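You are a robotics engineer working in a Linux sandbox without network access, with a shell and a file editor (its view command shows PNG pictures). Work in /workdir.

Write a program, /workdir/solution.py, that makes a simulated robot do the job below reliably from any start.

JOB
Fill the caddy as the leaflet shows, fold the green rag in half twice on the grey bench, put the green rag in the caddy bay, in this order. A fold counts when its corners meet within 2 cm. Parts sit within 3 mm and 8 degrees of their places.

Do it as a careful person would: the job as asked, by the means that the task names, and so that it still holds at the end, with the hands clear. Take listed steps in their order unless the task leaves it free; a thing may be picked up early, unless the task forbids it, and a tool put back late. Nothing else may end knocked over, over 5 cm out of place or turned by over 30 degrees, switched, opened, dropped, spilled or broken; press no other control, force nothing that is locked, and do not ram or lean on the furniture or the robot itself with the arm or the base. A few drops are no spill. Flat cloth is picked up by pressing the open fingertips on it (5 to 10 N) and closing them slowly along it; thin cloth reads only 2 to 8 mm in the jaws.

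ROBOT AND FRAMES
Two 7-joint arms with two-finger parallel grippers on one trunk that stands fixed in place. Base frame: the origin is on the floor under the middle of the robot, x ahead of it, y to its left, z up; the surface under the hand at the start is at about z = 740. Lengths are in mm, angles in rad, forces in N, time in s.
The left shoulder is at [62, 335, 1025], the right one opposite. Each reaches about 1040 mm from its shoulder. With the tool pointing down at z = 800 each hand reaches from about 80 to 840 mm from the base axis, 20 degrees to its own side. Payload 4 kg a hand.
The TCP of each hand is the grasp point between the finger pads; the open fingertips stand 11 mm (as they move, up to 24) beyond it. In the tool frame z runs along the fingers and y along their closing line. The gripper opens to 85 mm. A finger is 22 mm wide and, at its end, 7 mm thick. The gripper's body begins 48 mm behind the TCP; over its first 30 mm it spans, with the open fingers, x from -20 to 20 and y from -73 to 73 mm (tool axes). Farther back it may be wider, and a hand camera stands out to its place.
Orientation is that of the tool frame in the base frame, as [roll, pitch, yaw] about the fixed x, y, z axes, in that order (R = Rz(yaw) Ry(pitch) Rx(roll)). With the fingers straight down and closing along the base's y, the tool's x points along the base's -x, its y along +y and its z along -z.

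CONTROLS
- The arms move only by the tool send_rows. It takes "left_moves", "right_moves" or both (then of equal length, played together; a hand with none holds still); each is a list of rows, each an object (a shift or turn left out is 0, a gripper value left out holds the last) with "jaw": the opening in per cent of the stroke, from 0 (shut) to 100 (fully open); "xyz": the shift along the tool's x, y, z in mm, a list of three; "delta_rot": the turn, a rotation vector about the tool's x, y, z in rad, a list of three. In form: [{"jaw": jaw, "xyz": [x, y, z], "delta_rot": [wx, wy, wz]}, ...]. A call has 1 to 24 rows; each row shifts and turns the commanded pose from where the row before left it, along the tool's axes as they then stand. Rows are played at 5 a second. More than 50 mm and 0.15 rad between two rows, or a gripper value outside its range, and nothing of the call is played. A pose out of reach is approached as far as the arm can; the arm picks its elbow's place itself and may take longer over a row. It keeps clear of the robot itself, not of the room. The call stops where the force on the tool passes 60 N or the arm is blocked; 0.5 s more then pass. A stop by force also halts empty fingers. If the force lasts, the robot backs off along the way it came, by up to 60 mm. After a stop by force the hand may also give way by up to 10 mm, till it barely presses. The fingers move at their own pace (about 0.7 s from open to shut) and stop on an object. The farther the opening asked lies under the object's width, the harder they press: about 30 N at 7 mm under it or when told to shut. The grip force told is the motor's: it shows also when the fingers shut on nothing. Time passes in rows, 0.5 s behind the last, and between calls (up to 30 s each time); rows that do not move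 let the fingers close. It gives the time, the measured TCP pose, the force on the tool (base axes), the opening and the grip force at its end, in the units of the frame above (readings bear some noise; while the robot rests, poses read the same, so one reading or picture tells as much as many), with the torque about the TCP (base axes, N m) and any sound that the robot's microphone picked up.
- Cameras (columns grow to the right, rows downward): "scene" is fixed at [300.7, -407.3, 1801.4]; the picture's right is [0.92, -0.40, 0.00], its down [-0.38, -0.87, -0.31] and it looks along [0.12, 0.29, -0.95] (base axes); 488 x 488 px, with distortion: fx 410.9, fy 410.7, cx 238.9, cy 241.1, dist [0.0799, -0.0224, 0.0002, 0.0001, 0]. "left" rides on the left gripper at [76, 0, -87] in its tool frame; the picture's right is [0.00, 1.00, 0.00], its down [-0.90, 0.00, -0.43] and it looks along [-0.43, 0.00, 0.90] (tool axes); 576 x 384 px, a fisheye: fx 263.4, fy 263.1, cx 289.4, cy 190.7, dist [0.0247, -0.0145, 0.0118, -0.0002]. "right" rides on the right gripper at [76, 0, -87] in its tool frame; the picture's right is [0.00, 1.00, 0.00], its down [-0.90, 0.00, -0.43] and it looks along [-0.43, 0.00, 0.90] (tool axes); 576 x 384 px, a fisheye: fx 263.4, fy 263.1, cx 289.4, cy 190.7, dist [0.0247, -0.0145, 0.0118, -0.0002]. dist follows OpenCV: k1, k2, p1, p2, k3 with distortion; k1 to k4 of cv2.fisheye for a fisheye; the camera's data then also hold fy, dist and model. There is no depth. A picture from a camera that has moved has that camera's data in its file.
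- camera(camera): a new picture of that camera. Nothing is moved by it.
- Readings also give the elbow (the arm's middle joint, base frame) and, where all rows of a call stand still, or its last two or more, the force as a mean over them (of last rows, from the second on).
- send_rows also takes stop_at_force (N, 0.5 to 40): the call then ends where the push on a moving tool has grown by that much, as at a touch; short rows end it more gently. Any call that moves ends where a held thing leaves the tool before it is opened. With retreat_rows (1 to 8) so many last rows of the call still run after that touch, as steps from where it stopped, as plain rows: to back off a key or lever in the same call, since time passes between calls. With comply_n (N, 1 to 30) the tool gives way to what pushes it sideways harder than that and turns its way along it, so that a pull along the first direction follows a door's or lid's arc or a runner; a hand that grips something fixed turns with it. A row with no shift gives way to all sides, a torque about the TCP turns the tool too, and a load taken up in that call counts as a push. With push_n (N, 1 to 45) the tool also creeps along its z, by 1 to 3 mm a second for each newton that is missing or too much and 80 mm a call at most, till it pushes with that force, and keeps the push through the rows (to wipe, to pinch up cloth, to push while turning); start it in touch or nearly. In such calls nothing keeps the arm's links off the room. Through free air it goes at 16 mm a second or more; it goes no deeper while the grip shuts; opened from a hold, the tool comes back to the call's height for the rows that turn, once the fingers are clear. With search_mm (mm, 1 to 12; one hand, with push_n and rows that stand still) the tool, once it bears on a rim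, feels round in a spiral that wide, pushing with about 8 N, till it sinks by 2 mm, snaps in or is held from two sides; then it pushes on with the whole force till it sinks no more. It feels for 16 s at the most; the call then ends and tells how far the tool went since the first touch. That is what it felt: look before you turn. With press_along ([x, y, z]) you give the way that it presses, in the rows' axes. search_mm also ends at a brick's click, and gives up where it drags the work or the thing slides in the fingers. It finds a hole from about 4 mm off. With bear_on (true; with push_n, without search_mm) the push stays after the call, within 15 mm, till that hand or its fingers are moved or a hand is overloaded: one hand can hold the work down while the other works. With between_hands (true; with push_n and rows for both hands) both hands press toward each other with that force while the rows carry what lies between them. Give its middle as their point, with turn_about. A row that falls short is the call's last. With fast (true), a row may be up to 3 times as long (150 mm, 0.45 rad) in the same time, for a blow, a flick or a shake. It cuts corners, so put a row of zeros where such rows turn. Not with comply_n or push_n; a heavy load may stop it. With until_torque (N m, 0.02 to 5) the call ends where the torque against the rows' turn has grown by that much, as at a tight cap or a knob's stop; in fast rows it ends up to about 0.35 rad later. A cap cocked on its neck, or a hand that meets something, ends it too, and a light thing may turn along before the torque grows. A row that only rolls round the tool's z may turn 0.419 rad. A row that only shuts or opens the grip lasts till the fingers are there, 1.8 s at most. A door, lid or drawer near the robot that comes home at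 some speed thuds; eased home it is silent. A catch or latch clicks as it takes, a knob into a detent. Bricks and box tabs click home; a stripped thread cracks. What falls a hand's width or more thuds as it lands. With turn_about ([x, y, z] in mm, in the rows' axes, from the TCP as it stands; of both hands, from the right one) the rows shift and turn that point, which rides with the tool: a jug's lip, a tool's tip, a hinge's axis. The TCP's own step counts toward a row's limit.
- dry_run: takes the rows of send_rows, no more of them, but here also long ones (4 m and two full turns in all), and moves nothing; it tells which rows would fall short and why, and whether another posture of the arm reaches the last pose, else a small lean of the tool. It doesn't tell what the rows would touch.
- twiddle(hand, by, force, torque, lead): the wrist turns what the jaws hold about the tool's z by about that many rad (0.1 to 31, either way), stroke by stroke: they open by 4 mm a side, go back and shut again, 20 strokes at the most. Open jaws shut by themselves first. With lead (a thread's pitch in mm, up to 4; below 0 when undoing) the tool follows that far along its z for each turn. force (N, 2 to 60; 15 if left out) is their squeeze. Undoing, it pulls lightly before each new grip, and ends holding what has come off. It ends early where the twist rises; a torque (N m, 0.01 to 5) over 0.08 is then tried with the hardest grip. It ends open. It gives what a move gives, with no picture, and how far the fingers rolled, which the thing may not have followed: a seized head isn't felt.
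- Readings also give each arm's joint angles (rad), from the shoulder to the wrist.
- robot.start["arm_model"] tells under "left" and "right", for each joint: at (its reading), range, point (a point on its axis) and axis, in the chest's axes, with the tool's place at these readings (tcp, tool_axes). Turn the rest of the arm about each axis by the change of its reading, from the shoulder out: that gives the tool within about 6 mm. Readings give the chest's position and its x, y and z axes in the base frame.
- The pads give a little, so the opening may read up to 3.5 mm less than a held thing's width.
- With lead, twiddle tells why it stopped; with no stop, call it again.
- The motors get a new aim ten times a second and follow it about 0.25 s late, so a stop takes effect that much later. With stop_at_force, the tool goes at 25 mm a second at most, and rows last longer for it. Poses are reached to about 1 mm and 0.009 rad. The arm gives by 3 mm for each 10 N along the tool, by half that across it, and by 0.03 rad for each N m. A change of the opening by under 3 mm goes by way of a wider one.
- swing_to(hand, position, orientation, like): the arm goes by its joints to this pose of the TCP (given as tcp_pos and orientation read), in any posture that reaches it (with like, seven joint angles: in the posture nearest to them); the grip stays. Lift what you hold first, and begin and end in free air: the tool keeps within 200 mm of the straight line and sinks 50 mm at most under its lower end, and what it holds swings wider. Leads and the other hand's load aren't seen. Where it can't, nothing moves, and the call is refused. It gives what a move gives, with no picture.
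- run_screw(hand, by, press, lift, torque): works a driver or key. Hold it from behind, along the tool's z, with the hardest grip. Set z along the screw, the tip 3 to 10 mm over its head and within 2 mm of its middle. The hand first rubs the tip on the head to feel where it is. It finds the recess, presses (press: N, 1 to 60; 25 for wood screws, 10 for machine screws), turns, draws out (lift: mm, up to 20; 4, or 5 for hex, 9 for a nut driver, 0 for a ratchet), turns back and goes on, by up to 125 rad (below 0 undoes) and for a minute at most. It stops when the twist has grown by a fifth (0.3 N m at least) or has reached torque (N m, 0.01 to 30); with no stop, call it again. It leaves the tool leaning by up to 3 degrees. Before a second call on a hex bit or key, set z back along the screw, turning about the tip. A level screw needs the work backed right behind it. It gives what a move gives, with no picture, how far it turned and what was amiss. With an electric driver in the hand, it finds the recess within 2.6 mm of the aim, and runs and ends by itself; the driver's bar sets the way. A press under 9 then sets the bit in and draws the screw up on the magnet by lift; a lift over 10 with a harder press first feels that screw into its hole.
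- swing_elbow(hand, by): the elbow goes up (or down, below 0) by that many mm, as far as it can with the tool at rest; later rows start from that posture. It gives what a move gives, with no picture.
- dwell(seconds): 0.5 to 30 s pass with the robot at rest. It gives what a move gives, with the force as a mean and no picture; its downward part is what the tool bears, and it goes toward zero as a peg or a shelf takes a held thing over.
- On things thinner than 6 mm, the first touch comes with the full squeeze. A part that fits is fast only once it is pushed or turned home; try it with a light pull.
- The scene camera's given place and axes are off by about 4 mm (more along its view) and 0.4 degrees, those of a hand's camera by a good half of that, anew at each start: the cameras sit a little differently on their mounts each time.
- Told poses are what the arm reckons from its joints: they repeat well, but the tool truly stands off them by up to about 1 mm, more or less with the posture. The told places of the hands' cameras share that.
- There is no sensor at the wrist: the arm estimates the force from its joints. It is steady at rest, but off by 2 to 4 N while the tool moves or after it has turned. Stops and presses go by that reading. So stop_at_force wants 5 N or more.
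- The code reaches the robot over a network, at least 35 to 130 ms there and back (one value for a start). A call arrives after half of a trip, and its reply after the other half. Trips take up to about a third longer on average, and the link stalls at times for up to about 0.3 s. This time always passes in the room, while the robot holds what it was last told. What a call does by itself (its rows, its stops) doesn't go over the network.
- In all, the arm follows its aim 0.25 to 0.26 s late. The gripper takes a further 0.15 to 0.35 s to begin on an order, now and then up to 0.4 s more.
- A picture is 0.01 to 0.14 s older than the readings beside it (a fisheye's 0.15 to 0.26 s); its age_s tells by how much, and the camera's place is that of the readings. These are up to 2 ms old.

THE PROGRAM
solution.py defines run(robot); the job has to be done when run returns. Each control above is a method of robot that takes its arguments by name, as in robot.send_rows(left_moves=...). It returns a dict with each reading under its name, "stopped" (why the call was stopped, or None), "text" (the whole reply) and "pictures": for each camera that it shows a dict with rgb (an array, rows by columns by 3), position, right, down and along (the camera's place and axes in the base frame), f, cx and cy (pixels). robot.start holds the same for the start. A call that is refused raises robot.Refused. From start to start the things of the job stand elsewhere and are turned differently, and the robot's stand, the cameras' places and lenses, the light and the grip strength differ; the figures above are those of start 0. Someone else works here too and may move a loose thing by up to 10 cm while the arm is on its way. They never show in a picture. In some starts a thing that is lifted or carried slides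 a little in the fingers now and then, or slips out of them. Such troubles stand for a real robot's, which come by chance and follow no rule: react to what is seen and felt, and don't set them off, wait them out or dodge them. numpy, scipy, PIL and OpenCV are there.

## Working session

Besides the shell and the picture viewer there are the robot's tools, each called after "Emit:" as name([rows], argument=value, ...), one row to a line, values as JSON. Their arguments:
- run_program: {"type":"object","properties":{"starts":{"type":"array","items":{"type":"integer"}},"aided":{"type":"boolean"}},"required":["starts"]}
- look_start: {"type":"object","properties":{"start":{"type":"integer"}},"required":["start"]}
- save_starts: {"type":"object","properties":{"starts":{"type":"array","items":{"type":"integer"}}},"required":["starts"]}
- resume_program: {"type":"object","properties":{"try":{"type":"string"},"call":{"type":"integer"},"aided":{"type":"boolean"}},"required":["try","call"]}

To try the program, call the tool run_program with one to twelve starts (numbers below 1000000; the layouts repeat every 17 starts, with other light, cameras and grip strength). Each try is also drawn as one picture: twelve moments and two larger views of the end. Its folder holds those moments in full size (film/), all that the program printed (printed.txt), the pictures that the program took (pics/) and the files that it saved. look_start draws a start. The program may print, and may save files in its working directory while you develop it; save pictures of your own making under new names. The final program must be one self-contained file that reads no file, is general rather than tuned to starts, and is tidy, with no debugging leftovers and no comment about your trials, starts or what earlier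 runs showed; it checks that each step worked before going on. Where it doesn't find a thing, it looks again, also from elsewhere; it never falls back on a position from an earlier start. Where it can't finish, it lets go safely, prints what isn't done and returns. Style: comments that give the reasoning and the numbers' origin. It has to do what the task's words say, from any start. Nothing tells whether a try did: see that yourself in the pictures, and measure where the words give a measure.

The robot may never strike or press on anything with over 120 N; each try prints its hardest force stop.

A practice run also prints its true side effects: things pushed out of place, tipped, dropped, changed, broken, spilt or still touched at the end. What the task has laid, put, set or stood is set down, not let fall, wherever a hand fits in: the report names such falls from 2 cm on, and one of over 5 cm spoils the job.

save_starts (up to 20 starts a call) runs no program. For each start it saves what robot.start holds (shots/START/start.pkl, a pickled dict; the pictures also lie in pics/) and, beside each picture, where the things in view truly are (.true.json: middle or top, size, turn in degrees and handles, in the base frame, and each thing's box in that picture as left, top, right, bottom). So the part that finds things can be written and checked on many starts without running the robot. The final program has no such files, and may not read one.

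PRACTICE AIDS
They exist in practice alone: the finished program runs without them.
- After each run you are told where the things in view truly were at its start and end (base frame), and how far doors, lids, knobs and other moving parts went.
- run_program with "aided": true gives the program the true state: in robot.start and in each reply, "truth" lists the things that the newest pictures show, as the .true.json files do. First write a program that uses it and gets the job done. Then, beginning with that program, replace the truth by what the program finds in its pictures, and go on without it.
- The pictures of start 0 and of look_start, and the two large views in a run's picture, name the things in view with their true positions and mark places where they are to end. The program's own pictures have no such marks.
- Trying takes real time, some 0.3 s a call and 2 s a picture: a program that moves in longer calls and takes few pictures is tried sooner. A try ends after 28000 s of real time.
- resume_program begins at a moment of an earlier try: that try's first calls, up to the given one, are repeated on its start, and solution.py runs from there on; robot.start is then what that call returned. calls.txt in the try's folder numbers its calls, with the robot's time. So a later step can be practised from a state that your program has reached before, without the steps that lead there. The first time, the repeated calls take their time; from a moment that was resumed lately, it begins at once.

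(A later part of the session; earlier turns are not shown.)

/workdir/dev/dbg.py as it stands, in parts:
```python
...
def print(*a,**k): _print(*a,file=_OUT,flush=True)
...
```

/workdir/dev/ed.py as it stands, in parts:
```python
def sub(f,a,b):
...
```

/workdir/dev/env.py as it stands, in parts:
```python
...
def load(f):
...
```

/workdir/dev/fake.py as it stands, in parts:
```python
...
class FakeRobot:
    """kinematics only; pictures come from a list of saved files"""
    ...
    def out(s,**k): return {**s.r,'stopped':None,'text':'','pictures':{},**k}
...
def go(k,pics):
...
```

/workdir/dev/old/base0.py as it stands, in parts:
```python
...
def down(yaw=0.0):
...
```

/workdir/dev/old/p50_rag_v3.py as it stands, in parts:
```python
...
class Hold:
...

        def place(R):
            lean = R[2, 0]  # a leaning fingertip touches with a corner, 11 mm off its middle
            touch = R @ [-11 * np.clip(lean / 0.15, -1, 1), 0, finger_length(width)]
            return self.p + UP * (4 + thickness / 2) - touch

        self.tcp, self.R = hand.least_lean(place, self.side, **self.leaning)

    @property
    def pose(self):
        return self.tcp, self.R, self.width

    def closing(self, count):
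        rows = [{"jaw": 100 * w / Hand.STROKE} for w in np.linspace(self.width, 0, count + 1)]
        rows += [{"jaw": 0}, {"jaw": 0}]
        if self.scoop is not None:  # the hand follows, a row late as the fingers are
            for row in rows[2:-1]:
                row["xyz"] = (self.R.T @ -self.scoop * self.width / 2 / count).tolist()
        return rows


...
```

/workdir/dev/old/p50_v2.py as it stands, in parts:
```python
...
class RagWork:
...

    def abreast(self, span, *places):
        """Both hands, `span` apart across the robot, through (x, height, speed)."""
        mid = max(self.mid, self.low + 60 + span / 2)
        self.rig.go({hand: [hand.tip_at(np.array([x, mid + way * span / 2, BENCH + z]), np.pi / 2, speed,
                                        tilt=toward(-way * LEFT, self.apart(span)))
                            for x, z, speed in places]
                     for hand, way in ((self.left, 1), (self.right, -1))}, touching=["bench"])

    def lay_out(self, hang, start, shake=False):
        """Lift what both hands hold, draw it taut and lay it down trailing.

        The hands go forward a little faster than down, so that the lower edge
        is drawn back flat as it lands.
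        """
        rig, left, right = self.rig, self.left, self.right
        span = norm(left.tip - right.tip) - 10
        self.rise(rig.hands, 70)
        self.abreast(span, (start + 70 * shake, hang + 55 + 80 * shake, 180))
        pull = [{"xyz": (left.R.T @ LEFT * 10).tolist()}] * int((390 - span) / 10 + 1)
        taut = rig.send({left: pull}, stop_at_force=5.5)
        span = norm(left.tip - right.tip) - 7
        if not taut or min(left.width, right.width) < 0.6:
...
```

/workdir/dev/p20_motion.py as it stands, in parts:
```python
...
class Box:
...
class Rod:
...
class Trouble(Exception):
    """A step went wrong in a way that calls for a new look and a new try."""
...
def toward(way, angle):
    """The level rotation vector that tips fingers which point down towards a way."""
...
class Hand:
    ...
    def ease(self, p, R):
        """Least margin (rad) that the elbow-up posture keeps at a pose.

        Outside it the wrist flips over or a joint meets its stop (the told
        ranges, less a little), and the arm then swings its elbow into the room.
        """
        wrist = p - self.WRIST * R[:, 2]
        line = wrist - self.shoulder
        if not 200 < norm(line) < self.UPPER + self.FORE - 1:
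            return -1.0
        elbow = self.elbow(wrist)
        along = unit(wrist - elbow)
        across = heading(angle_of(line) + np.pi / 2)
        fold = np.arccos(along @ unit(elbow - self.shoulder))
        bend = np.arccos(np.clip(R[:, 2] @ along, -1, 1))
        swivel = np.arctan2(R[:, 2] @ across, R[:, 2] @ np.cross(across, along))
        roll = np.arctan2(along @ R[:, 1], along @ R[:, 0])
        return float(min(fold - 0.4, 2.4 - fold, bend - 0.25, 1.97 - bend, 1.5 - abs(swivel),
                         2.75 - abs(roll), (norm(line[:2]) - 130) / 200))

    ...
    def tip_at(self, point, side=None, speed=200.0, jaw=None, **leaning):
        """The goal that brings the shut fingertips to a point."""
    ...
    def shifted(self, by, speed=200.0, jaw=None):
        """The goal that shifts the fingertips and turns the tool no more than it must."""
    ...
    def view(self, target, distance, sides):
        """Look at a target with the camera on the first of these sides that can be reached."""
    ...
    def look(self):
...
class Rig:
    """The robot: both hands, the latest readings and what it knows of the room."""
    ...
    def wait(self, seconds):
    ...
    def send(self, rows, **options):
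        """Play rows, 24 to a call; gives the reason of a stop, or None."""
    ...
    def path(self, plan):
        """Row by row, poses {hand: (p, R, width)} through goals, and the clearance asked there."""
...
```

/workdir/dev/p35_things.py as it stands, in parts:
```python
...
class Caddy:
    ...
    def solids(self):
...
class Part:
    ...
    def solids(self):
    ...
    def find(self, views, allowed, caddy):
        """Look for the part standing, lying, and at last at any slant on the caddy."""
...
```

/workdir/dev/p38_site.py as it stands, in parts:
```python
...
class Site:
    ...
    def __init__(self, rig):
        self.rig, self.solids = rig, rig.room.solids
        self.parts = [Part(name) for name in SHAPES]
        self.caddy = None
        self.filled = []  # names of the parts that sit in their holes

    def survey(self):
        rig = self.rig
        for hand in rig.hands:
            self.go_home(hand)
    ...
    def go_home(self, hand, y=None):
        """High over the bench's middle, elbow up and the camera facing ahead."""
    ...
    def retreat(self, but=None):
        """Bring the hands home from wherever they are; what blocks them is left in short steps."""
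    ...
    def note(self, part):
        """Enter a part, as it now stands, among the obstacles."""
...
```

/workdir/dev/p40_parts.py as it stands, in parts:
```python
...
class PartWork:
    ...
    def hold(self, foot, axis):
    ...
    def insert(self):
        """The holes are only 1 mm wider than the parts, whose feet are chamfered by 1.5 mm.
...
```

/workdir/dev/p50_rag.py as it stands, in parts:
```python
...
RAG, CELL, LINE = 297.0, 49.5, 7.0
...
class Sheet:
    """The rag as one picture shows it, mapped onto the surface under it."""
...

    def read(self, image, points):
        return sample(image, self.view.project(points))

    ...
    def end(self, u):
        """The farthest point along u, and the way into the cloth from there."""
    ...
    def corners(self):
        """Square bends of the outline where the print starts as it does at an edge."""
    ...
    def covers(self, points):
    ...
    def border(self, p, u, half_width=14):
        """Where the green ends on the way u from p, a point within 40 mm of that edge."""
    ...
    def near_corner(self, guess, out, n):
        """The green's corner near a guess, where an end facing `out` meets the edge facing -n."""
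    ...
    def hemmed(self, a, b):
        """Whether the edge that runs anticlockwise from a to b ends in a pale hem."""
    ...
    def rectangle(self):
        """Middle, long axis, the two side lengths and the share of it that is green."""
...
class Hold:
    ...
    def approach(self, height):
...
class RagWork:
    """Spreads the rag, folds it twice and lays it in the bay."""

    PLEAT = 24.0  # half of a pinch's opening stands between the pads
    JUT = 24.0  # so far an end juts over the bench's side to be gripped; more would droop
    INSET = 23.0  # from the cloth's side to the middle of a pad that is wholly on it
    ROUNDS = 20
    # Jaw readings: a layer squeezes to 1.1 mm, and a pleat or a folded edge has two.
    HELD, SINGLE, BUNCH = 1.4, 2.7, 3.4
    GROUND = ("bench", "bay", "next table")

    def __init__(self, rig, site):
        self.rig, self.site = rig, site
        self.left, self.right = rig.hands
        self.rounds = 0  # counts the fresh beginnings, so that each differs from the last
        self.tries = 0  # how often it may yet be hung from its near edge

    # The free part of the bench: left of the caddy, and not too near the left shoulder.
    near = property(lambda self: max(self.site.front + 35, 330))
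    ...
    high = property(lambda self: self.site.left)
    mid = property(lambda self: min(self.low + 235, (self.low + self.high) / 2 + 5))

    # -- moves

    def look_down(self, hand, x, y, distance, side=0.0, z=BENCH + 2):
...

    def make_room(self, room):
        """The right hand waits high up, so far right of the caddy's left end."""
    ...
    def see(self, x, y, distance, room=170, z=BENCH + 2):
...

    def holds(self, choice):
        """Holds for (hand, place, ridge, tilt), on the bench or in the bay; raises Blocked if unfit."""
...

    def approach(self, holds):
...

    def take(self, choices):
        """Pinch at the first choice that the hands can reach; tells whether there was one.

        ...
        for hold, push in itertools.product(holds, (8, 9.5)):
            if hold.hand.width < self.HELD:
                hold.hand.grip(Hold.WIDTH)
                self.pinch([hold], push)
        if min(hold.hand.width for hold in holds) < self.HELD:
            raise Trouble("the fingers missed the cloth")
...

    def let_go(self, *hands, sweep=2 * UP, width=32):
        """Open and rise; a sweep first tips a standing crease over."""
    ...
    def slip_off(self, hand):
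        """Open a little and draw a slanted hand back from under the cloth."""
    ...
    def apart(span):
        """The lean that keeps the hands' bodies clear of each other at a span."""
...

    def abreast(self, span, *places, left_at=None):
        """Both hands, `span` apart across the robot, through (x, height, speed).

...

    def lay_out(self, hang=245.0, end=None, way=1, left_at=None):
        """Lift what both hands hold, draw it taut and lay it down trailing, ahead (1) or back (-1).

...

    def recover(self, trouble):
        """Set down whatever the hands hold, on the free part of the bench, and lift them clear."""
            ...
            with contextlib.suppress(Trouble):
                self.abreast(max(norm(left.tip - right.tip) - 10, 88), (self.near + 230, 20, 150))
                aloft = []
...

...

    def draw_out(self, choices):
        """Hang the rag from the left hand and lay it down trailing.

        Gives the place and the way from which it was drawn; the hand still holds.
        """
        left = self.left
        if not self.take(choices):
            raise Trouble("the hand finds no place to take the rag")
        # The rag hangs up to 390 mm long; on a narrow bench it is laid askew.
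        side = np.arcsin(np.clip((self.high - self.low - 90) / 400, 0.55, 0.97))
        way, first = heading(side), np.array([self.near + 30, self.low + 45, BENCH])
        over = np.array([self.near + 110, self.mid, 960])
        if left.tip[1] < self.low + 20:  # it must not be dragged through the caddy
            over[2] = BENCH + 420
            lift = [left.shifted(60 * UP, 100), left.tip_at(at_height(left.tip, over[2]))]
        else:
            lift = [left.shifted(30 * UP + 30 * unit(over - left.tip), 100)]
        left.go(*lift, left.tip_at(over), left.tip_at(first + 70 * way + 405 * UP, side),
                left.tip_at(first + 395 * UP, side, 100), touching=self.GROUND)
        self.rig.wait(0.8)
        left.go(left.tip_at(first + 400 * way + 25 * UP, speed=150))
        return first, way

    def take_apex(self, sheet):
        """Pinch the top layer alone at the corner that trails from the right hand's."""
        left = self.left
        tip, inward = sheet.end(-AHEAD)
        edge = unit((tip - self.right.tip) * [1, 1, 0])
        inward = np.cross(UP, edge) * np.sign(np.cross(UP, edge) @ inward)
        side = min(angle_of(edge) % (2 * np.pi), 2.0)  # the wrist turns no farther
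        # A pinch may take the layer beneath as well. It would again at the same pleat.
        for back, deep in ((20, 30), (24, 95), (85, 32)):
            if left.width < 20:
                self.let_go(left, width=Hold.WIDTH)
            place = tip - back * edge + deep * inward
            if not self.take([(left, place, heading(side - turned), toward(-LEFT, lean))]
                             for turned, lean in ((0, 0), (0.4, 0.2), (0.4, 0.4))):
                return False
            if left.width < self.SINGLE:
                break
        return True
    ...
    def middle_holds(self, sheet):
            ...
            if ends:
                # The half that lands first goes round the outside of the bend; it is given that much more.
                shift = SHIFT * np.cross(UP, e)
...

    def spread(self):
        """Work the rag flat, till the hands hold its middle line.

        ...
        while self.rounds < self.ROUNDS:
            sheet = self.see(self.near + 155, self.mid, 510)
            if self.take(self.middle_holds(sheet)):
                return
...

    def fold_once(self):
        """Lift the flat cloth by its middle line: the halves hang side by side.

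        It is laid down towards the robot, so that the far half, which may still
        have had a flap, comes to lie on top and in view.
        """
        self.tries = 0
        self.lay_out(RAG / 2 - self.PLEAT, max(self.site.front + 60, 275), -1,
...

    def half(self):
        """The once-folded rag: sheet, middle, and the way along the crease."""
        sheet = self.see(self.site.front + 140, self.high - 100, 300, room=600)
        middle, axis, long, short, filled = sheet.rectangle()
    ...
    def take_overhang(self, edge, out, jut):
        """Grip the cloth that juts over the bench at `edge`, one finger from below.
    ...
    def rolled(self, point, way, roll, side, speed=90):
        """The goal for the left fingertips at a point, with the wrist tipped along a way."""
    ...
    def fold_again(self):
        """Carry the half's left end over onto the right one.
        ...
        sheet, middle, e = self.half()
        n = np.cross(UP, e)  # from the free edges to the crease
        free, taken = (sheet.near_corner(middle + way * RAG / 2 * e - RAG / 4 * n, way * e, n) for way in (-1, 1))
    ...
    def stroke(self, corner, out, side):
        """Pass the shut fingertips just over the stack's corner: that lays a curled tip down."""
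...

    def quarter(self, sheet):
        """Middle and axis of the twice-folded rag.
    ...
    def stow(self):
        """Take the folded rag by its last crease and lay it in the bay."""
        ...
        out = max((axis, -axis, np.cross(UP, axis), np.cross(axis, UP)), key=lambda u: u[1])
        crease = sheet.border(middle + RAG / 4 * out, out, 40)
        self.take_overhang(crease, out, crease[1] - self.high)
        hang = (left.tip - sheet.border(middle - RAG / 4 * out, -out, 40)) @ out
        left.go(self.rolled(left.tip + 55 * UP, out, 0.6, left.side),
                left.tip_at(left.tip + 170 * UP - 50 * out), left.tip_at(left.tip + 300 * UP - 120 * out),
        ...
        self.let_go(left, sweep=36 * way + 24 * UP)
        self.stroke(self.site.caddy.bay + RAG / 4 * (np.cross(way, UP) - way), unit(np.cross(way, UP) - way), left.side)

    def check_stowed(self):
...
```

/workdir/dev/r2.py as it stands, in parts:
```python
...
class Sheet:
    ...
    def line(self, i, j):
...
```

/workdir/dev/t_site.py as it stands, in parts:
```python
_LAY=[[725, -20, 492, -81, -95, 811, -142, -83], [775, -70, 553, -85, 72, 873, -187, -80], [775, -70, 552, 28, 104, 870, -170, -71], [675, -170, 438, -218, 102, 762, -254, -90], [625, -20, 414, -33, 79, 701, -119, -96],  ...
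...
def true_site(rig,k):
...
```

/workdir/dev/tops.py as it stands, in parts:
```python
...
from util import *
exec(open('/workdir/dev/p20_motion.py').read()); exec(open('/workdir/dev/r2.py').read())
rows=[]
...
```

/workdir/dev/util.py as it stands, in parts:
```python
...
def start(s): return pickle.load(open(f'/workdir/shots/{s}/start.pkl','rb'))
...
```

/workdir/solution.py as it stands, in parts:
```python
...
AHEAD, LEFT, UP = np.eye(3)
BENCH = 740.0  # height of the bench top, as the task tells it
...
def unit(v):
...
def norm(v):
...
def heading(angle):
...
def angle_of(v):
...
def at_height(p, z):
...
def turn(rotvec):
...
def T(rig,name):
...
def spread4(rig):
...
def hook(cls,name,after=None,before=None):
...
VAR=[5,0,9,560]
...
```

```bash
cd /workdir/dev; grep -n "fast" old/*.py *.py | cut -c1-260; ls /workdir/runs | sed 's/_start.*//' | uniq -c | tr '\n' ' '
```

```text
old/p50_rag_Z.py:421:        The hands go forward a little faster than down, so that the lower edge
old/p50_rag_v2.py:422:        The hands go forward a little faster than down, so that the lower edge
old/p50_rag_v3.py:423:        The hands go forward a little faster than down, so that the lower edge
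old/p50_rag_v4.py:356:        The hands go forward a little faster than down, so that the lower edge
old/p50_rag_v5.py:357:        The hands go on a little faster than down, so that the lower edge is
old/p50_rag_v6.py:399:        The hands end at x = `end`. At first they go on much faster than down:
old/p50_v1.py:276:        The hands go forward a little faster than down, so that the lower edge
old/p50_v2.py:371:                      fast=True)
old/p50_v2.py:389:        The hands go forward a little faster than down, so that the lower edge
fake.py:18:    def send_rows(s,stop_at_force=None,fast=False,**a):
fake.py:24:                d=np.array(row.get('xyz',[0,0,0.])); w=np.array(row.get('delta_rot',[0,0,0.])); assert np.linalg.norm(d)<=50*(1+2*fast) and np.linalg.norm(w)<=.15*(1+2*fast),row
p50_rag.py:404:        The hands end at x = `end`. At first they go on much faster than down:
      1 002       1 003       1 004       5 005       1 006       1 007       1 008       1 009       3 010       4 011       6 012       1 013      12 014       1 015       1 016       1 017       1 018       1 019       1 020       1 021       1 022       1 023       1 024      12 025       1 026      10 027       1 028       1 029       1 030       1 031       1 032       1 033       1 034       1 035       1 036       1 037      12 038       5 039       3 040       4 041       4 042       5 043       1 044       1 045       1 046       1 047       1 048       1 049       6 050      12 051      12 052      12 053      12 054 
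```

```bash
cd /workdir; sed -n '/def beside_tip/,/def open_up/p' dev/old/p50_rag_v6.py; sed -n 362,374p dev/old/p50_v2.py; cat > tmp/drag2.py <<'E'
import json,glob,sys,re,numpy as np
from scipy.spatial.transform import Rotation as Ro
np.set_printoptions(precision=0,suppress=True)
exec(open('/workdir/dev/t_site.py').readline())
for d in sorted(glob.glob(f'/workdir/runs/{sys.argv[1]}_start*')):
    L={r['n']:r for r in map(json.loads,open(d+'/log.jsonl'))}; k=int(d.split('start')[1])%17; high=_LAY[k][1]+620
    def C(r):
        t=[t for t in r.get('truth') or [] if t['name']=='green rag']; return np.array(t[0]['own_corners']) if t else None
    def tip(r): return np.array(r['left_tcp_pos'])+24.5*Ro.from_euler('xyz',r['left_orientation']).as_matrix()[:,2]
    half=None
    for l in open(d+'/out.txt'):
        m=re.match(r'\[(\d+) v\d+ t=\d+\] (HALF|held)',l)
        if not m: continue
        n=int(m[1])
        if m[2]=='HALF': half=n; continue
        if half is None: continue
        g=max(i for i in range(half,n) if L[i]['left_tcp_pos'][2]<775 and L[i]['left_gripper_width']<5 and abs(tip(L[i])[1]-high)<20)
        top=max(i for i in range(half,n) if L[i]['control']=='camera')
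        c=C(L[g]); o=np.argsort(c[:,1])[:2]; mv=np.argsort(c[:,1])[2:]
        print(d[14:],'length',round(tip(L[g])[1]-c[o,1].mean()),'fixed0',round(c[o,1].mean()-high),'top',C(L[top])[o,1]-high,'x',(C(L[top])-c)[o,0],'end',C(L[n])[o,1]-high,'moved',C(L[n])[mv]-tip(L[n]).round(),'tip',round(tip(L[n])[1]-high)); half=None
E
python3 tmp/drag2.py '05[134]' | tr -d '\n' | sed 's/05[0-9]_start/\n&/g'
```

```text
    def beside_tip(self, sheet, way):
        """Choices for the right hand near the trailing corner, those well off the diagonal first."""
        tip, inward = sheet.end(-way)
        aside = np.cross(inward, UP)
        for (deep, wide), sign, turned in itertools.product(
                ((85, 45), (72, 36), (60, 25), (45, 12), (32, 0)), (1, -1), (0, -0.5, 0.5)):
            p = tip + deep * inward + sign * wide * aside
            ridge = heading(angle_of(way) + turned)
            if not wide or sheet.covers(p + np.outer([-30, 30], np.cross(UP, ridge))).all():
                yield [(self.right, p, ridge)]

    def open_up(self, sheet):
        self.rig.send({hand: [{"jaw": 30 if sweep is not None else 45}] for hand in hands})
        shift = 2 * UP + (0 if sweep is None else 40 * sweep)
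        self.rig.go({hand: [Goal(hand.p + shift, speed=80), Goal(hand.p + shift + 70 * UP)]
                     for hand in hands}, touching=["bench"])

    def shake(self, *hands):
        """Jerk what hangs, so that folds which cling by friction drop."""
        steps = [-110 * UP, 110 * UP] * 3 + [0 * UP]
        self.rig.send({hand: [{"xyz": (hand.R.T @ step).tolist()} for step in steps] for hand in hands},
                      fast=True)

    @staticmethod
    def apart(span):Traceback (most recent call last):
  File "/workdir/tmp/drag2.py", line 17, in <module>
    g=max(i for i in range(half,n) if L[i]['left_tcp_pos'][2]<775 and L[i]['left_gripper_width']<5 and abs(tip(L[i])[1]-high)<20)
  File "/workdir/tmp/drag2.py", line 17, in <genexpr>
    g=max(i for i in range(half,n) if L[i]['left_tcp_pos'][2]<775 and L[i]['left_gripper_width']<5 and abs(tip(L[i])[1]-high)<20)
                                      ~~~~^^^^^^^^^^^^^^^^
KeyError: 'left_tcp_pos'
```

```bash
cd /workdir; sed -i "s/g=max(i for i in range(half,n) if /g=max(i for i in range(half,n) if 'left_tcp_pos' in L[i] and /; s/tip(L\[top\])/tip(L[top-1])/g; s/C(L\[top\])/C(L[top-1])/g" tmp/drag2.py; python3 tmp/drag2.py '05[134]'
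```

```text
051_start10 length 264 fixed0 -262 top [-117. -112.] x [-3. -3.] end [-121. -115.] moved [[-54. -27.  -7.]
 [-56. -27.  20.]] tip -95
051_start11 length 265 fixed0 -261 top [-128. -123.] x [-2. -2.] end [-129. -127.] moved [[-43. -22.  13.]
 [-61. -28.   3.]] tip -97
051_start12 length 269 fixed0 -266 top [-127. -126.] x [-13. -13.] end [-128. -129.] moved [[-55. -25.  10.]
 [-59. -33.   2.]] tip -107
051_start14 length 266 fixed0 -261 top [-121. -120.] x [-7. -8.] end [-126. -123.] moved [[-24.  12.  30.]
 [-62. -21.  12.]] tip -114
051_start7 length 270 fixed0 -267 top [-125. -119.] x [-10. -11.] end [-126. -123.] moved [[-52.  -1.  27.]
 [-61. -29.   6.]] tip -92
053_start0 length 267 fixed0 -262 top [-126. -124.] x [10. 11.] end [-128. -127.] moved [[ 50. -17.  14.]
 [ 61. -30.   1.]] tip -98
053_start1 length 242 fixed0 -236 top [-121.  -90.] x [-14. -16.] end [-121.  -90.] moved [[ 27. 142. -48.]
 [ 68.  15.  17.]] tip -88
053_start11 length 278 fixed0 -273 top [-136. -129.] x [10. 10.] end [-142. -134.] moved [[ 66. -19. -10.]
 [ 62. -23.  -2.]] tip -120
053_start13 length 264 fixed0 -261 top [-121. -118.] x [-2. -1.] end [-124. -121.] moved [[ 48.  -9. -12.]
 [ 61. -24.  15.]] tip -105Traceback (most recent call last):
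  File "/workdir/tmp/drag2.py", line 17, in <module>
    g=max(i for i in range(half,n) if 'left_tcp_pos' in L[i] and L[i]['left_tcp_pos'][2]<775 and L[i]['left_gripper_width']<5 and abs(tip(L[i])[1]-high)<20)
ValueError: max() iterable argument is empty
```

```bash
cd /workdir/dev; cp p50_rag.py old/p50_rag_v7.py; cat ed.py; cat > /workdir/tmp/e1.py <<'E'
import sys,re; sys.path.insert(0,'/workdir/dev')
from ed import sub
f='/workdir/dev/p50_rag.py'
def between(a,b,new):
    s=open(f).read(); i=s.index(a); j=s.index(b,i); open(f,'w').write(s[:i]+new+s[j:])
sub(f,'''    JUT = 24.0  # so far an end juts over the bench's side to be gripped; more would droop
''','''    # So far the cloth juts over the bench's side to be gripped. In a crease the inner
    # layers end a centimetre short of the outer ones, so a crease must jut farther.
    JUT, CREASE_JUT = 24.0, 38.0
''')
sub(f,'''    HELD, SINGLE, BUNCH = 1.4, 2.7, 3.4
''','''    HELD, FIRM, FOURFOLD = 1.4, 1.8, 3.8
''')
sub(f,'''    mid = property(lambda self: min(self.low + 235, (self.low + self.high) / 2 + 5))
''','''    mid = property(lambda self: min(self.low + 235, (self.low + self.high) / 2 + 5))
    # In front of the bench, where cloth can hang; the robot's own stand ends at x = 165.
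    brink = property(lambda self: max(self.site.front - 45, 178))
''')
sub(f,'''    def holds(self, choice):''','''    def find(self):
        """A picture of the whole rag, wherever it has come to lie."""
        front = self.site.front
        for x, y in ((self.near + 155, self.mid), self.site.caddy.t[:2], (front + 420, self.mid),
                     (front + 400, self.high + 60)):
            with contextlib.suppress(Trouble):
                sheet = self.see(x, y, 510, 170 + max(self.mid - y, 0))
                if sheet.cut_off:
                    x, y = sheet.middle[:2]
                    with contextlib.suppress(Trouble):
                        sheet = self.see(max(x, self.near + 60), y, 510, 170 + max(self.mid - y, 0))
                return sheet
        raise Trouble("the rag is nowhere to be seen")

    def holds(self, choice):''')
sub(f,'''    def read(self, image, points):
''','''    @property
    def cut_off(self):
        """Whether it runs out of the picture or under a hand."""
        beyond = self.outline + 0.08 * (self.outline - self.middle)
        return (self.read(self.view.clear, beyond) < 0.5).mean() > 0.06

    def read(self, image, points):
''')
sub(f,'def take(self, choices):','def take(self, choices, firm=HELD):')
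sub(f,'''            if hold.hand.width < self.HELD:
                hold.hand.grip''','''            if hold.hand.width < firm:
                hold.hand.grip''')
sub(f,'''for hold in holds) < self.HELD:''','''for hold in holds) < firm:''')
between('    def lay_out(self','    def recover(self','''    def lay_out(self, hang=245.0, end=None, left_at=None):
        """Lift what both hands hold, draw it taut and lay it down trailing, the hands at x = `end`.

        Cloth that lands on the bench gets its lower edge rolled under. So it is
        let down in front of the bench and drawn up over the edge, which combs it flat.
        """
        rig, left, right, front = self.rig, self.left, self.right, self.site.front
        span = max(norm(left.tip - right.tip) - 10, 88)
        rig.go({hand: [hand.shifted(70 * UP, 150)] for hand in rig.hands}, touching=self.GROUND)
        self.abreast(span, (self.near + 50, hang + 55, 200))
        pull = [{"xyz": (left.R.T @ LEFT * 10).tolist()}] * int((430 - span) / 10 + 1)
        taut = rig.send({left: pull}, stop_at_force=PULL)
        span = max(norm(left.tip - right.tip) - 7, 88)
        if not taut or min(left.width, right.width) < 0.6:
            raise Trouble("the rag slipped")
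        if self.swing():
            self.abreast(span, (self.near + 50, hang + 55, 200))
            rig.send({hand: [{"xyz": (hand.R.T @ AHEAD * step).tolist()} for step in (75, 75, -75, -75) * 2]
                      for hand in rig.hands}, fast=True)
        self.abreast(span, (self.brink, hang + 35, 180), left_at=left_at)
        rig.wait(0.5)
        self.abreast(span, (self.brink, max(hang - 130, 65), 180), (front + 60, 55, 160),
                     (end or self.near + 275, 13, 160), left_at=left_at)

    def swing(self):
        return False

''')
between('    def draw_out(self','    @staticmethod\n    def near_runs','''    def draw_out(self, choices):
        """Hang the rag from the left hand and draw it over the bench's front edge.

        Gives the way in which it was drawn; the hand still holds.
        """
        left, front = self.left, self.site.front
        if not self.take(choices, self.FIRM):
            raise Trouble("the hand finds no place to take the rag")
        # The rag hangs up to 390 mm long; the narrower the bench, the more it is drawn ahead.
        aside = min(335, self.high - self.low - 100)
        run = np.array([max(np.sqrt(450 ** 2 - aside ** 2), self.near + 250 - front), aside, 0])
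        edge, brink = (np.array([x, self.low + 60, BENCH]) for x in (front, self.brink))
        over, side = np.array([self.near + 110, self.mid, 960]), angle_of(run)
        if left.tip[1] < self.low + 20:  # it must not be dragged through the caddy
            over[2] = BENCH + 420
            lift = [left.shifted(60 * UP, 100), left.tip_at(at_height(left.tip, over[2]))]
        else:
            lift = [left.shifted(30 * UP + 30 * unit(over - left.tip), 100)]
        left.go(*lift, left.tip_at(over), left.tip_at(edge + [110, 40, 400], side), touching=self.GROUND)
        if left.width < self.HELD:
            raise Trouble("the rag slipped")
        if self.over_edge():
            left.go(left.tip_at(brink + 390 * UP, side), left.tip_at(brink + 150 * UP, side, 240),
                    left.tip_at(edge + 0.25 * run + 80 * UP, side), left.tip_at(edge + run + 25 * UP, side))
        else:
            left.go(left.tip_at(edge + 0.05 * run + 385 * UP, side), left.tip_at(edge + 0.4 * run + 300 * UP, side),
                    left.tip_at(edge + run + 25 * UP, side, 170))
        return unit(run)

    def over_edge(self):
        return True

    def tail(self, sheet, way):
        """Choices for the left hand at the end that has trailed."""
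        tip, inward = sheet.end(-way)
        for angle in (0, 0.6, -0.6, np.pi):
            yield [(self.left, tip + 32 * inward, turn(UP * angle) @ -inward)]

    def beside_tail(self, sheet, way):
        """Choices for the right hand near the trailing corner, those well off the diagonal first."""
        tip, inward = sheet.end(-way)
        for (deep, wide), sign, turned in itertools.product(
                ((80, 42), (70, 34), (58, 24), (45, 12), (32, 0)), (1, -1), (0, -0.5, 0.5)):
            p = tip + deep * inward + sign * wide * np.cross(inward, UP)
            ridge = heading(angle_of(way) + turned)
            if not wide or sheet.covers(p + np.outer([-28, 28], np.cross(UP, ridge))).all():
                yield [(self.right, p, ridge)]

    def apex(self, sheet):
        """Choices for the right hand at the corner that has trailed from the left hand's."""
        tip, inward = sheet.end(-AHEAD)
        edge = unit((self.left.tip - tip) * [1, 1, 0])
        place = tip + 22 * edge + 30 * np.cross(edge, UP) * np.sign(np.cross(edge, UP) @ inward)
        for angle, lean in ((0, 0), (0.4, 0), (0.8, 0.3), (1.3, 0.3)):
            ridge = turn(UP * angle) @ edge
            yield [(self.right, place, ridge, toward(ridge, lean))]

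    def open_up(self, sheet):
        """Get two neighbouring corners into the hands and lay the rag down from them.

        Whatever hangs lowest is a corner, and it trails last when the rag is laid
        down. So hanging it from anywhere yields a corner for the left hand. Hung
        taut between that and a place beside the opposite corner, the rag makes two
        flaps of unequal length; the longer one's tip is a neighbouring corner.
        """
        left, right = self.left, self.right
        choices = self.ends(sheet)
        if sheet.middle[1] < self.low + 60:
            self.make_room(600)
        for _ in range(4):
            way = self.draw_out(choices)
            sheet = self.look_down(right, *(left.tip - 270 * way)[:2], 400, 0.6)
            if (left.tip - sheet.end(-way)[0]) @ way > RAG + 10:  # longer than a side: a diagonal
                break
            self.make_room(170)
            self.let_go(left)
            choices = itertools.chain(self.tail(sheet, way), self.ends(sheet))
        else:
            return
        if self.take(self.beside_tail(sheet, way)):
            self.lay_out()
            self.let_go(right)
            if self.take(self.apex(self.look_down(right, self.near + 130, right.tip[1] + 60, 360, 0.6))):
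                self.lay_out()
        self.let_go(*[hand for hand in self.rig.hands if hand.width < 20])

''')
sub(f,'''            sheet = self.see(self.near + 155, self.mid, 510)
            if self.take(self.middle''','''            sheet = self.find()
            if self.take(self.middle''')
between('''                # The half that lands first goes''','''    def spread(self''','''                yield from self.across(ends[0] + self.INSET * e, ends[1] - self.INSET * e)

''')
between('    def fold_once(self','    def half(self','''    def fold_once(self):
        """Lift the flat cloth by its middle line: the halves hang side by side."""
        self.tries, hang = 0, RAG / 2 - self.PLEAT
        self.lay_out(hang, self.site.front + 55 + hang, self.high + self.JUT - self.INSET)
        self.let_go(self.left, self.right, sweep=2 * UP + 40 * AHEAD, width=26)

''')
sub(f,'sheet = self.see(self.site.front + 140, self.high - 100, 300, room=600)','sheet = self.see(self.site.front + 130, self.high - 100, 300, room=600)')
between('''        n = np.cross(UP, e)  # from the free''','''    def quarter(self''','''        n = np.cross(e, UP)  # from the free edges to the crease
        free, taken = (sheet.near_corner(middle + way * RAG / 2 * e - RAG / 4 * n, way * e, n) for way in (-1, 1))
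        # The pale hem lies outside the green that was measured, at one end or the other.
        hem = LINE * sheet.hemmed(free + 5 * n, free + 115 * n)
        self.take_overhang(taken + 48 * n, e, RAG - hem - (self.high - (free + 48 * n)[1]) / e[1])
        side, across, length = left.side, (left.tip - taken) @ n, (left.tip - free) @ e + hem
        origin = at_height(left.tip + e * (self.high - left.tip[1]) / e[1], BENCH)

        def at(y, z, roll, speed=90):
            return self.rolled(origin + y * e + z * UP, e, roll, side, speed)

        drawn = length - RAG / 2 + self.CREASE_JUT + 6  # cloth between the bench's side and the fingers
        left.go(at(15, 35, 0.7), at(0.7 * drawn, 0.66 * drawn, 0.3), at(72, 120, 0.1),
                at(self.CREASE_JUT + 6, 120, 0.0), touching=["bench"])
        free = Sheet(left.look()).near_corner(origin + (drawn - length) * e - across * n, -e, n)
        origin = at_height(free, BENCH) + across * n + (RAG - length - hem) * e
        left.go(at(88, 100, -0.3), at(38, 62, -0.8), at(6, 36, -0.9), at(-LAST, 19, -0.9), touching=["bench"])
        self.slip_off(left)

''')
sub(f,'''        self.stroke(self.site.caddy.bay + RAG / 4 * (np.cross(way, UP) - way), unit(np.cross(way, UP) - way), left.side)
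''','')
sub(f,'''        crease = sheet.border(middle + RAG / 4 * out, out, 40)
        self.take_overhang(crease, out, crease[1] - self.high)
        hang = (left.tip - sheet.border(middle - RAG / 4 * out, -out, 40)) @ out
''','''        end = sheet.border(middle - RAG / 4 * out, -out, 40)
        crease = end + RAG / 2 * out  # it droops, and so seems nearer in the picture
        self.take_overhang(crease, out, crease[1] - self.high)
        hang = (left.tip - end) @ out
''')
g='/workdir/dev/p20_motion.py'
sub(g,'''                         2.75 - abs(roll), (norm(line[:2]) - 130) / 200))''','''                         2.75 - abs(roll), (norm(line[:2]) - 130) / 200,
                         (norm((p - 110 * R[:, 2] - self.shoulder)[:2]) - 150) / 200))''')
E
python3 /workdir/tmp/e1.py; cat > dbg_rag.py <<'E'
LAST,PULL=VAR[:2]
_RNG=np.random.default_rng()
def _take(s,r,holds,push):
    c=corners(s.rig); out=[]
    for h in holds:
        w=h.hand.width
        d=np.linalg.norm(c-h.hand.tip,axis=1); out.append(f"{h.hand.name[0].upper()} w{w} c{d.argmin()}@{d.min():.0f}")
    note(s.rig,'pinch',push,*out)
hook(RagWork,'pinch',_take)
def _swing(s): s._sw=bool(_RNG.random()<VAR[2]) and not s.__dict__.pop('_f1',False); s.__dict__.pop('_f1',0); return s._sw
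RagWork.swing=_swing
def _oe(s): s._oe=bool(_RNG.random()<VAR[4]); return s._oe
RagWork.over_edge=_oe
hook(RagWork,'lay_out',lambda s,r,*a,**k: note(s.rig,f'laid span {norm(s.left.tip-s.right.tip):.0f}{"s"*s._sw} open {T(s.rig,"green rag")["lies_open"]}',s.left.width,s.right.width))
hook(RagWork,'draw_out',lambda s,r,*a: note(s.rig,f'drawn {"E" if s._oe else "B"}{((s.left.tip-corners(s.rig))@r).max():.0f}'))
hook(RagWork,'open_up',before=lambda s,*a: note(s.rig,'OPEN'))
def _half(s,r):
    c=corners(s.rig); o=np.argsort(c[:,1]); out=[]
    under=s.__dict__.get('_near')
    for i,j in (o[:2],o[2:]):
        if under is not None and i not in under: i,j=j,i
        out.append((c[i]-c[j])[:2].astype(int).tolist())
    s._order=o
    note(s.rig,'HALF top-bottom',out,'z',(c[:,2]-740).astype(int).tolist(),np.round(r[0].rectangle()[2:4]),np.round(s.breadths).astype(int).tolist())
hook(RagWork,'half',_half)
def _once(s):
    s._f1=True
    ends=[s.right.tip,s.left.tip]; e=unit((ends[1]-ends[0])*[1,1,0]); n=np.cross(e,UP)
    c=corners(s.rig); o=np.argsort(c@n)[:2]; s._near=list(o)
    note(s.rig,'FOLD1',round(angle_of(e),1),[round(float((ends[np.argmin([norm(p-c[i]) for p in ends])]-c[i])@n)) for i in np.argsort(c@n)])
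def _once2(s,r):
    c=corners(s.rig); s._order=o=np.argsort(c[:,1]); note(s.rig,'F1',[round(norm((c[i]-c[j])[:2])) for i,j in (o[:2],o[2:])])
hook(RagWork,'fold_once',_once2,before=_once)
def _f2(s):
    c=corners(s.rig); o=s.__dict__.get('_order',np.arange(4))
    return f"fixed-moved {(c[o[:2]].mean(0)-c[o[2:]].mean(0)).round().astype(int).tolist()} "+spread4(s.rig)
hook(RagWork,'slip_off',lambda s,r,h,*a: note(s.rig,'off',_f2(s)),lambda s,h,*a: note(s.rig,'held',h.width,_f2(s)))
hook(RagWork,'quarter',lambda s,r,sh: note(s.rig,'QUARTER',np.round(sh.rectangle()[2:],2),np.round(s.breadths).astype(int).tolist(),_f2(s)))
hook(RagWork,'bay_goals',lambda s,r,h: note(s.rig,'BAY',round(h),s.left.width))
def _stowed(s,r):
    t=T(s.rig,'green rag'); note(s.rig,'STOWED',spread4(s.rig),'centre',np.array(t['centre'])-s.site.caddy.bay,t.get('size'),t['lies_open'])
hook(RagWork,'stow',_stowed)
hook(RagWork,'take_overhang',lambda s,r,e,o,j: note(s.rig,'OVER jut',round(j),s.left.width))
E
cat > t_rag.py <<'E'
class Enough(Exception): pass
def layout(rig):
    c=T(rig,'paint caddy')
    if c is None: rig.right.look(); c=T(rig,'paint caddy')
    return int(np.argmin([abs(l[2]-c['centre'][0])+abs(l[3]-c['centre'][1])+abs(l[4]-c['yaw']) for l in _LAY]))
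def run(robot):
    rig=Rig(robot)
    try:
        k=layout(rig); site=true_site(rig,k); site.filled=[]
        for h in rig.hands: site.go_home(h)
        w=RagWork(rig,site); note(rig,'layout',k)
        def late(s):
            if rig.readings['clock']>VAR[3]-(60 if s.tries<=0 else 0): raise Enough
        hook(RagWork,'find',before=late)
        for attempt in range(12):
            try:
                w.spread(); w.fold_once(); w.fold_again(); w.stow(); w.check_stowed(); note(rig,'END',spread4(rig))
            except Trouble as e: w.recover(e)
    except Trouble as e: note(rig,'TROUBLE',e)
    except Enough: note(rig,'TIME')
    except Exception: print(_tb.format_exc()[-900:])
E
./var.sh "[5,5.5,0.5,480,0.6]" p30_sight.py p35_things.py p38_site.py p50_rag.py dbg_rag.py t_site.py t_rag.py
cat > /workdir/tmp/geo.py <<'E'
import sys,os; sys.path.insert(0,'/workdir/dev')
import fake, numpy as np, glob
os.chdir('/workdir/tmp/fk'); ns={}
exec(compile(open('/workdir/solution.py').read(),'/workdir/solution.py','exec'),ns)
g=globals(); g.update({k:v for k,v in ns.items() if k not in('print',)})
ns['Sheet']=lambda *a: None
def _oe(s): s._oe=True; return True
RagWork.over_edge=_oe
for k in map(int,sys.argv[1].split(',')):
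    rb=fake.FakeRobot(ns,k,glob.glob('/workdir/runs/051_start10/v008*')); rig=Rig(rb); site=true_site(rig,k); w=RagWork(rig,site); L,R=rig.hands; out=[]
    for h in rig.hands: site.go_home(h)
    def step(name,f):
        try: r=f(); out.append(name+('' if r is None or r is True else f'={r}'))
        except Trouble as e: out.append(f'{name}!!{str(e)[-34:]}'); site.retreat()
    step('see',lambda: w.see(w.near+155,w.mid,510))
    ways=[]
    step('draw',lambda: ways.append(w.draw_out([[(L,np.array([w.near+150,w.mid,740]),heading(0.5))]])))
    if not ways: print(k,*out); continue
    way=ways[0]; end=L.tip*[1,1,0]+[0,0,740]
    step('lookR',lambda: w.look_down(R,*(end-270*way)[:2],400,0.6))
    step('room',lambda: w.make_room(170)); w.let_go(L)
    step('draw',lambda: bool(len(w.draw_out([[(L,end-260*way,way)]]))))
    step('lookR',lambda: w.look_down(R,*(end-270*way)[:2],400,0.6))
    for d in (240,300):
      for sgn in (1,-1):
        ok=''
        for t in (0,-.5,.5):
            try: h=w.holds([(R,end-d*way+sgn*45*np.cross(way,UP),heading(angle_of(way)+t))]); w.approach(h); ok+='1'
            except Blocked: ok+='0'
        out.append(ok)
    step('R',lambda: w.take([[(R,end-280*way+45*np.cross(way,UP),way)]]))
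    step('tri',lambda: w.lay_out()); w.let_go(R)
    step('lookR',lambda: w.look_down(R,w.near+130,R.tip[1]+60,360,0.6))
    def ch(dy):
        tip=L.tip*[1,1,0]+[-205,-dy,740]; edge=unit((L.tip-tip)*[1,1,0]); place=tip+22*edge+30*np.cross(edge,UP)
        return [[(R,place,turn(UP*a)@edge,toward(turn(UP*a)@edge,l))] for a,l in ((0,0),(.4,0),(.8,.3),(1.3,.3))]
    for dy in (60,143,220):
        ok=''
        for c in ch(dy):
            try: w.approach(w.holds(c)); ok+='1'
            except Blocked: ok+='0'
        out.append(ok)
    step('apex',lambda: w.take(ch(143)))
    step('lay',lambda: w.lay_out()); w.let_go(L,R); w.see(w.near+155,w.mid,510)
    step('mid',lambda: w.take(w.across(np.array([w.near+160,w.mid+128,740]),np.array([w.near+160,w.mid-128,740]))))
    step('f1',lambda: w.fold_once()); step('half',lambda: w.see(site.front+130,w.high-100,300,room=600))
    x=site.front+55+48
    step('over',lambda: w.take_overhang(np.array([x,w.high+25,740]),LEFT,25))
    for y,z,r in ((115,108,.3),(44,120,0),(-82,19,-.9)):
        gl=w.rolled(np.array([x,w.high+y,740+z]),LEFT,r,L.side); out.append(f'{gl.R[0,2]:.2f}')
    print(k,*out,flush=True)
E
cd /workdir; export OMP_NUM_THREADS=1; (python3 tmp/geo.py 0,1,2,3,4,5,6,7,8 > tmp/g1.txt 2>&1 & python3 tmp/geo.py 9,10,11,12,13,14,15,16 > tmp/g2.txt 2>&1; wait); cat tmp/g1.txt tmp/g2.txt
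```

```text
def sub(f,a,b):
    s=open(f).read(); assert s.count(a)==1,(f,a,s.count(a)); open(f,'w').write(s.replace(a,b))
def between(f,a,b,new):
    s=open(f).read(); i=s.index(a); j=s.index(b,i) if b else len(s); open(f,'w').write(s[:i]+new+s[j:])
0 see draw lookR room draw lookR 111 111 111 111 R tri lookR 0111 1111 1111 apex lay mid f1 half over 0.00 0.00 0.00
1 see draw lookR room draw lookR 111 111 111 111 R tri lookR 1111 1111 1111 apex lay mid f1 half over 0.00 0.00 0.00
2 see draw lookR room draw lookR 101 000 111 000 R tri lookR 0111 1111 1110 apex lay mid f1 half over 0.00 0.00 0.00
3 see draw lookR room draw lookR 111 111 111 111 R tri lookR 0011 1111 1111 apex lay mid f1 half over 0.00 0.00 0.00
4 see draw lookR room draw lookR 111 101 111 000 R tri lookR 0111 1111 1111 apex lay mid f1!!he way is blocked by the other arm half over 0.00 0.00 -0.13
5 see draw lookR room draw lookR 111 111 111 111 R tri lookR 1001 1111 1111 apex lay mid f1 half over 0.00 0.00 0.00
6 see draw lookR room draw lookR 111 111 111 111 R tri lookR 1111 1111 1111 apex lay mid f1 half over 0.00 0.00 0.00
7 see draw lookR room draw lookR 111 111 111 111 R tri lookR 1111 1111 1111 apex lay mid f1 half over 0.00 0.00 0.00
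8 see draw lookR room draw lookR 111 111 111 111 R tri lookR 1001 1111 1111 apex lay mid f1 half over 0.00 0.00 0.00
9 see draw lookR room draw lookR 111 111 111 111 R tri lookR 1111 1111 1111 apex lay mid f1 half over 0.00 0.00 0.00
10 see draw lookR room draw lookR 111 111 111 111 R tri lookR 0011 1111 1111 apex lay mid f1 half over 0.00 0.00 0.00
11 see draw lookR room draw lookR 111 111 111 111 R tri lookR 1111 1111 1111 apex lay mid f1 half over 0.00 0.00 0.00
12 see draw lookR room draw lookR 111 111 111 111 R tri lookR 0111 1111 1111 apex lay mid f1 half over 0.00 0.00 0.00
13 see draw lookR room draw lookR 111 111 111 111 R tri lookR 1111 1111 1111 apex lay mid f1!!he way is blocked by the other arm half over 0.00 0.00 -0.08
14 see draw lookR room draw lookR 111 111 111 111 R tri lookR 0011 1111 1111 apex lay mid f1 half over 0.00 0.00 0.00
15 see draw lookR room draw lookR 111 111 111 111 R tri lookR 0011 1111 1111 apex lay mid f1 half over 0.00 0.00 0.00
16 see draw lookR room draw lookR 111 111 111 111 R tri lookR 0001 1111 1111 apex lay mid f1 half over 0.00 0.00 0.00
```

```bash
cd /workdir/dev; cat > /workdir/tmp/e2.py <<'E'
import sys,re; sys.path.insert(0,'/workdir/dev')
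from ed import sub,between
f='/workdir/dev/p50_rag.py'
between(f,'    def abreast(self','    def lay_out(self','''    def abreast(self, span, *places):
        """Both hands, `span` apart across the robot, with their middle through (x, y, height, speed).

        From where they stand they wheel round their middle, so the span is kept.
        """
        left, right = self.left, self.right
        stops = [(np.array([x, y, BENCH + z]), np.pi / 2, speed) for x, y, z, speed in places]
        middle, angle = (left.tip + right.tip) / 2, angle_of(left.tip - right.tip)
        for t in np.linspace(1, 0, int(abs(angle - np.pi / 2) / 0.4) + 2)[1:-1]:
            stops.insert(0, (middle + t * (stops[-len(places)][0] - middle),
                             angle + t * (np.pi / 2 - angle), places[0][3]))
        self.rig.go({hand: [hand.tip_at(p + way * span / 2 * heading(side), side, speed,
                                        tilt=toward(-way * heading(side), self.apart(span)))
                            for p, side, speed in stops]
                     for hand, way in ((left, 1), (right, -1))}, touching=self.GROUND)

    def lane(self, span):
        """The y at which two hands so far apart work clear of the caddy."""
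        return max(self.mid, self.low + 50 + span / 2)

''')
between(f,'''        self.abreast(span, (self.near + 50, hang + 55, 200))
        pull''','    def swing(self','''        self.abreast(span, (self.near + 50, self.lane(span), hang + 55, 200))
        pull = [{"xyz": (left.R.T @ LEFT * 10).tolist()}] * int((430 - span) / 10 + 1)
        taut = rig.send({left: pull}, stop_at_force=PULL)
        span = max(norm(left.tip - right.tip) - 7, 88)
        if not taut or min(left.width, right.width) < 0.6:
            raise Trouble("the rag slipped")
        last = self.lane(span) if left_at is None else left_at - span / 2
        if self.swing():
            self.abreast(span, (self.near + 50, self.lane(span), hang + 55, 200))
            rig.send({hand: [{"xyz": (hand.R.T @ AHEAD * step).tolist()} for step in (75, 75, -75, -75) * 2]
                      for hand in rig.hands}, fast=True)
        # Where the bench stands close, the left arm's foot is in the right hand's way.
        for x, y in itertools.product(self.brink + np.array([0, 25, 90]), np.linspace(last, self.low + 40 + span / 2, 5)):
            with contextlib.suppress(Blocked):
                return self.abreast(span, (x, y, hang + 40, 180), (x, y, hang + 25, 25), (x, y, max(hang - 130, 65), 180),
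                                    (x + 90, y + (last - y) / 3, 55, 160), (end or self.near + 275, last, 13, 160))
        raise Trouble("the hands find no way to lay the rag down")

''')
sub(f,'''                self.abreast(max(norm(left.tip - right.tip) - 10, 88), (self.near + 230, 20, 150))''','''                span = max(norm(left.tip - right.tip) - 10, 88)
                self.abreast(span, (self.near + 230, self.lane(span), 20, 150))''')
g='/workdir/dev/p38_site.py'
sub(g,'''        self.filled = []  # names of the parts that sit in their holes
''','''        self.filled = []  # names of the parts that sit in their holes
        # The arms stand on a plate as high as the bench.
        self.solids["robot"] = [Rod(at_height(hand.shoulder, BENCH), UP, 200, 52) for hand in rig.hands]
        self.solids["robot"].append(Box([35, 0, BENCH - 40], [260, 920, 40]))
''')
E
python3 /workdir/tmp/e2.py; cat >> dbg_rag.py <<'E'
hook(RagWork,'abreast',lambda s,r,span,*p: len(p)>3 and (p[0][0]>s.brink or abs(p[0][1]-p[-1][1])>1) and note(s.rig,'via',round(p[0][0]-s.site.front),round(p[0][1]-p[-1][1])))
E
./var.sh "[5,5.5,0.5,480,0.6]" p30_sight.py p35_things.py p38_site.py p50_rag.py dbg_rag.py t_site.py t_rag.py; cd /workdir; sed -i 's/^def _oe/ns["note"]=lambda r,*a: a[0]=="via" and out.append(str(a))\ndef _oe/' tmp/geo.py; export OMP_NUM_THREADS=1; (python3 tmp/geo.py 0,2,3,4 > tmp/g1.txt 2>&1 & python3 tmp/geo.py 9,10,13 > tmp/g2.txt 2>&1; wait); cat tmp/g1.txt tmp/g2.txt; cd dev; python3 - <<'E'
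import pickle
s=pickle.load(open('/workdir/shots/0/start.pkl','rb')); print(s['arm_model']['left']['point'], s['chest position'])
E
```

```text
0 see draw lookR room draw lookR 111 111 111 111 R tri lookR 0111 1111 1111 apex lay mid f1 half over 0.00 0.00 0.00
2 see draw lookR room draw lookR 101 000 111 000 R tri lookR 0111 1111 1110 apex lay mid f1 half over 0.00 0.00 0.00
3 see draw lookR room draw lookR 111 111 111 111 R tri lookR 0011 1111 1111 apex lay mid f1 half over 0.00 0.00 0.00
4 see draw lookR room draw lookR 111 101 111 000 R tri lookR 0111 1111 1111 apex ('via', -32, -20) lay mid ('via', -32, -80) f1 half over 0.00 0.00 -0.13
9 see draw lookR room draw lookR 111 111 111 111 R tri lookR 1111 1111 1111 apex lay mid f1 half over 0.00 0.00 0.00
10 see draw lookR room draw lookR 111 111 111 111 R tri lookR 0011 1111 1111 apex lay mid f1 half over 0.00 0.00 0.00
13 see draw lookR room draw lookR 111 111 111 111 R tri lookR 1111 1111 1111 apex lay mid ('via', -32, -48) f1 half over 0.00 0.00 -0.08
[[60.0, 330.0, -128.4], [61.7, 335.1, 0.0], [178.7, 301.9, 171.8], [289.8, 257.6, 345.0], [454.0, 130.0, 360.2], [539.2, 67.5, 367.2], [539.1, 67.2, 199.7]] [0.1, -0.1, 1024.6]
```

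```bash
cd /workdir/dev; export OMP_NUM_THREADS=1; timeout 300 python3 fake.py 7 054_start7/v001 054_start7/v003 054_start7/v003 054_start7/v003 054_start7/v003 054_start7/v004 054_start7/v013 051_start10/v009 051_start10/v010 051_start10/v011 051_start10/v012 | cut -c1-150 | head -40
```

```text
[5 v0 t=14] layout 7
[9 v1 t=18] OPEN
[14 v1 t=26] pinch 6.5 L w2.6 c1@39
[16 v1 t=35] drawn B355
[24 v2 t=46] pinch 6.5 R w2.6 c1@49
[31 v2 t=61] laid span 304s open 0.34 2.6 2.6
[41 v3 t=74] pinch 6.5 R w2.6 c1@32
[46 v3 t=87] laid span 325 open 0.34 2.6 2.6
[55 v5 t=97] OPEN
[61 v5 t=109] pinch 6.5 L w2.6 c1@32
[64 v5 t=121] drawn B345
[75 v6 t=138] pinch 6.5 L w2.6 c1@70
[78 v6 t=150] drawn E264
[86 v7 t=161] pinch 6.5 R w2.6 c1@99
[91 v7 t=173] laid span 303 open 0.87 2.6 2.6
[101 v8 t=186] pinch 6.5 R w2.6 c3@73
[108 v8 t=201] laid span 327s open 0.5 2.6 2.6
[114 v9 t=210] OPEN
[120 v9 t=222] pinch 6.5 L w2.6 c3@23
[123 v9 t=235] drawn E288
[135 v10 t=254] pinch 6.5 L w2.6 c3@28
[138 v10 t=266] drawn B292
[146 v11 t=279] pinch 6.5 R w2.6 c3@164
trying again: the rag slipped
[159 v12 t=302] OPEN
trying again: the hand finds no place to take the rag
[168 v13 t=313] OPEN
trying again: the hand finds no place to take the rag
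[177 v14 t=325] OPEN
trying again: the hand finds no place to take the rag
[186 v15 t=336] OPEN
[192 v15 t=349] pinch 6.5 L w2.6 c3@192
[195 v15 t=364] drawn E510
[203 v16 t=379] pinch 6.5 R w2.6 c3@164
trying again: the rag slipped
[216 v17 t=402] OPEN
[222 v17 t=415] pinch 6.5 L w2.6 c3@181
[226 v17 t=432] drawn E510
[234 v18 t=446] pinch 6.5 R w2.6 c3@164
trying again: the rag slipped
```

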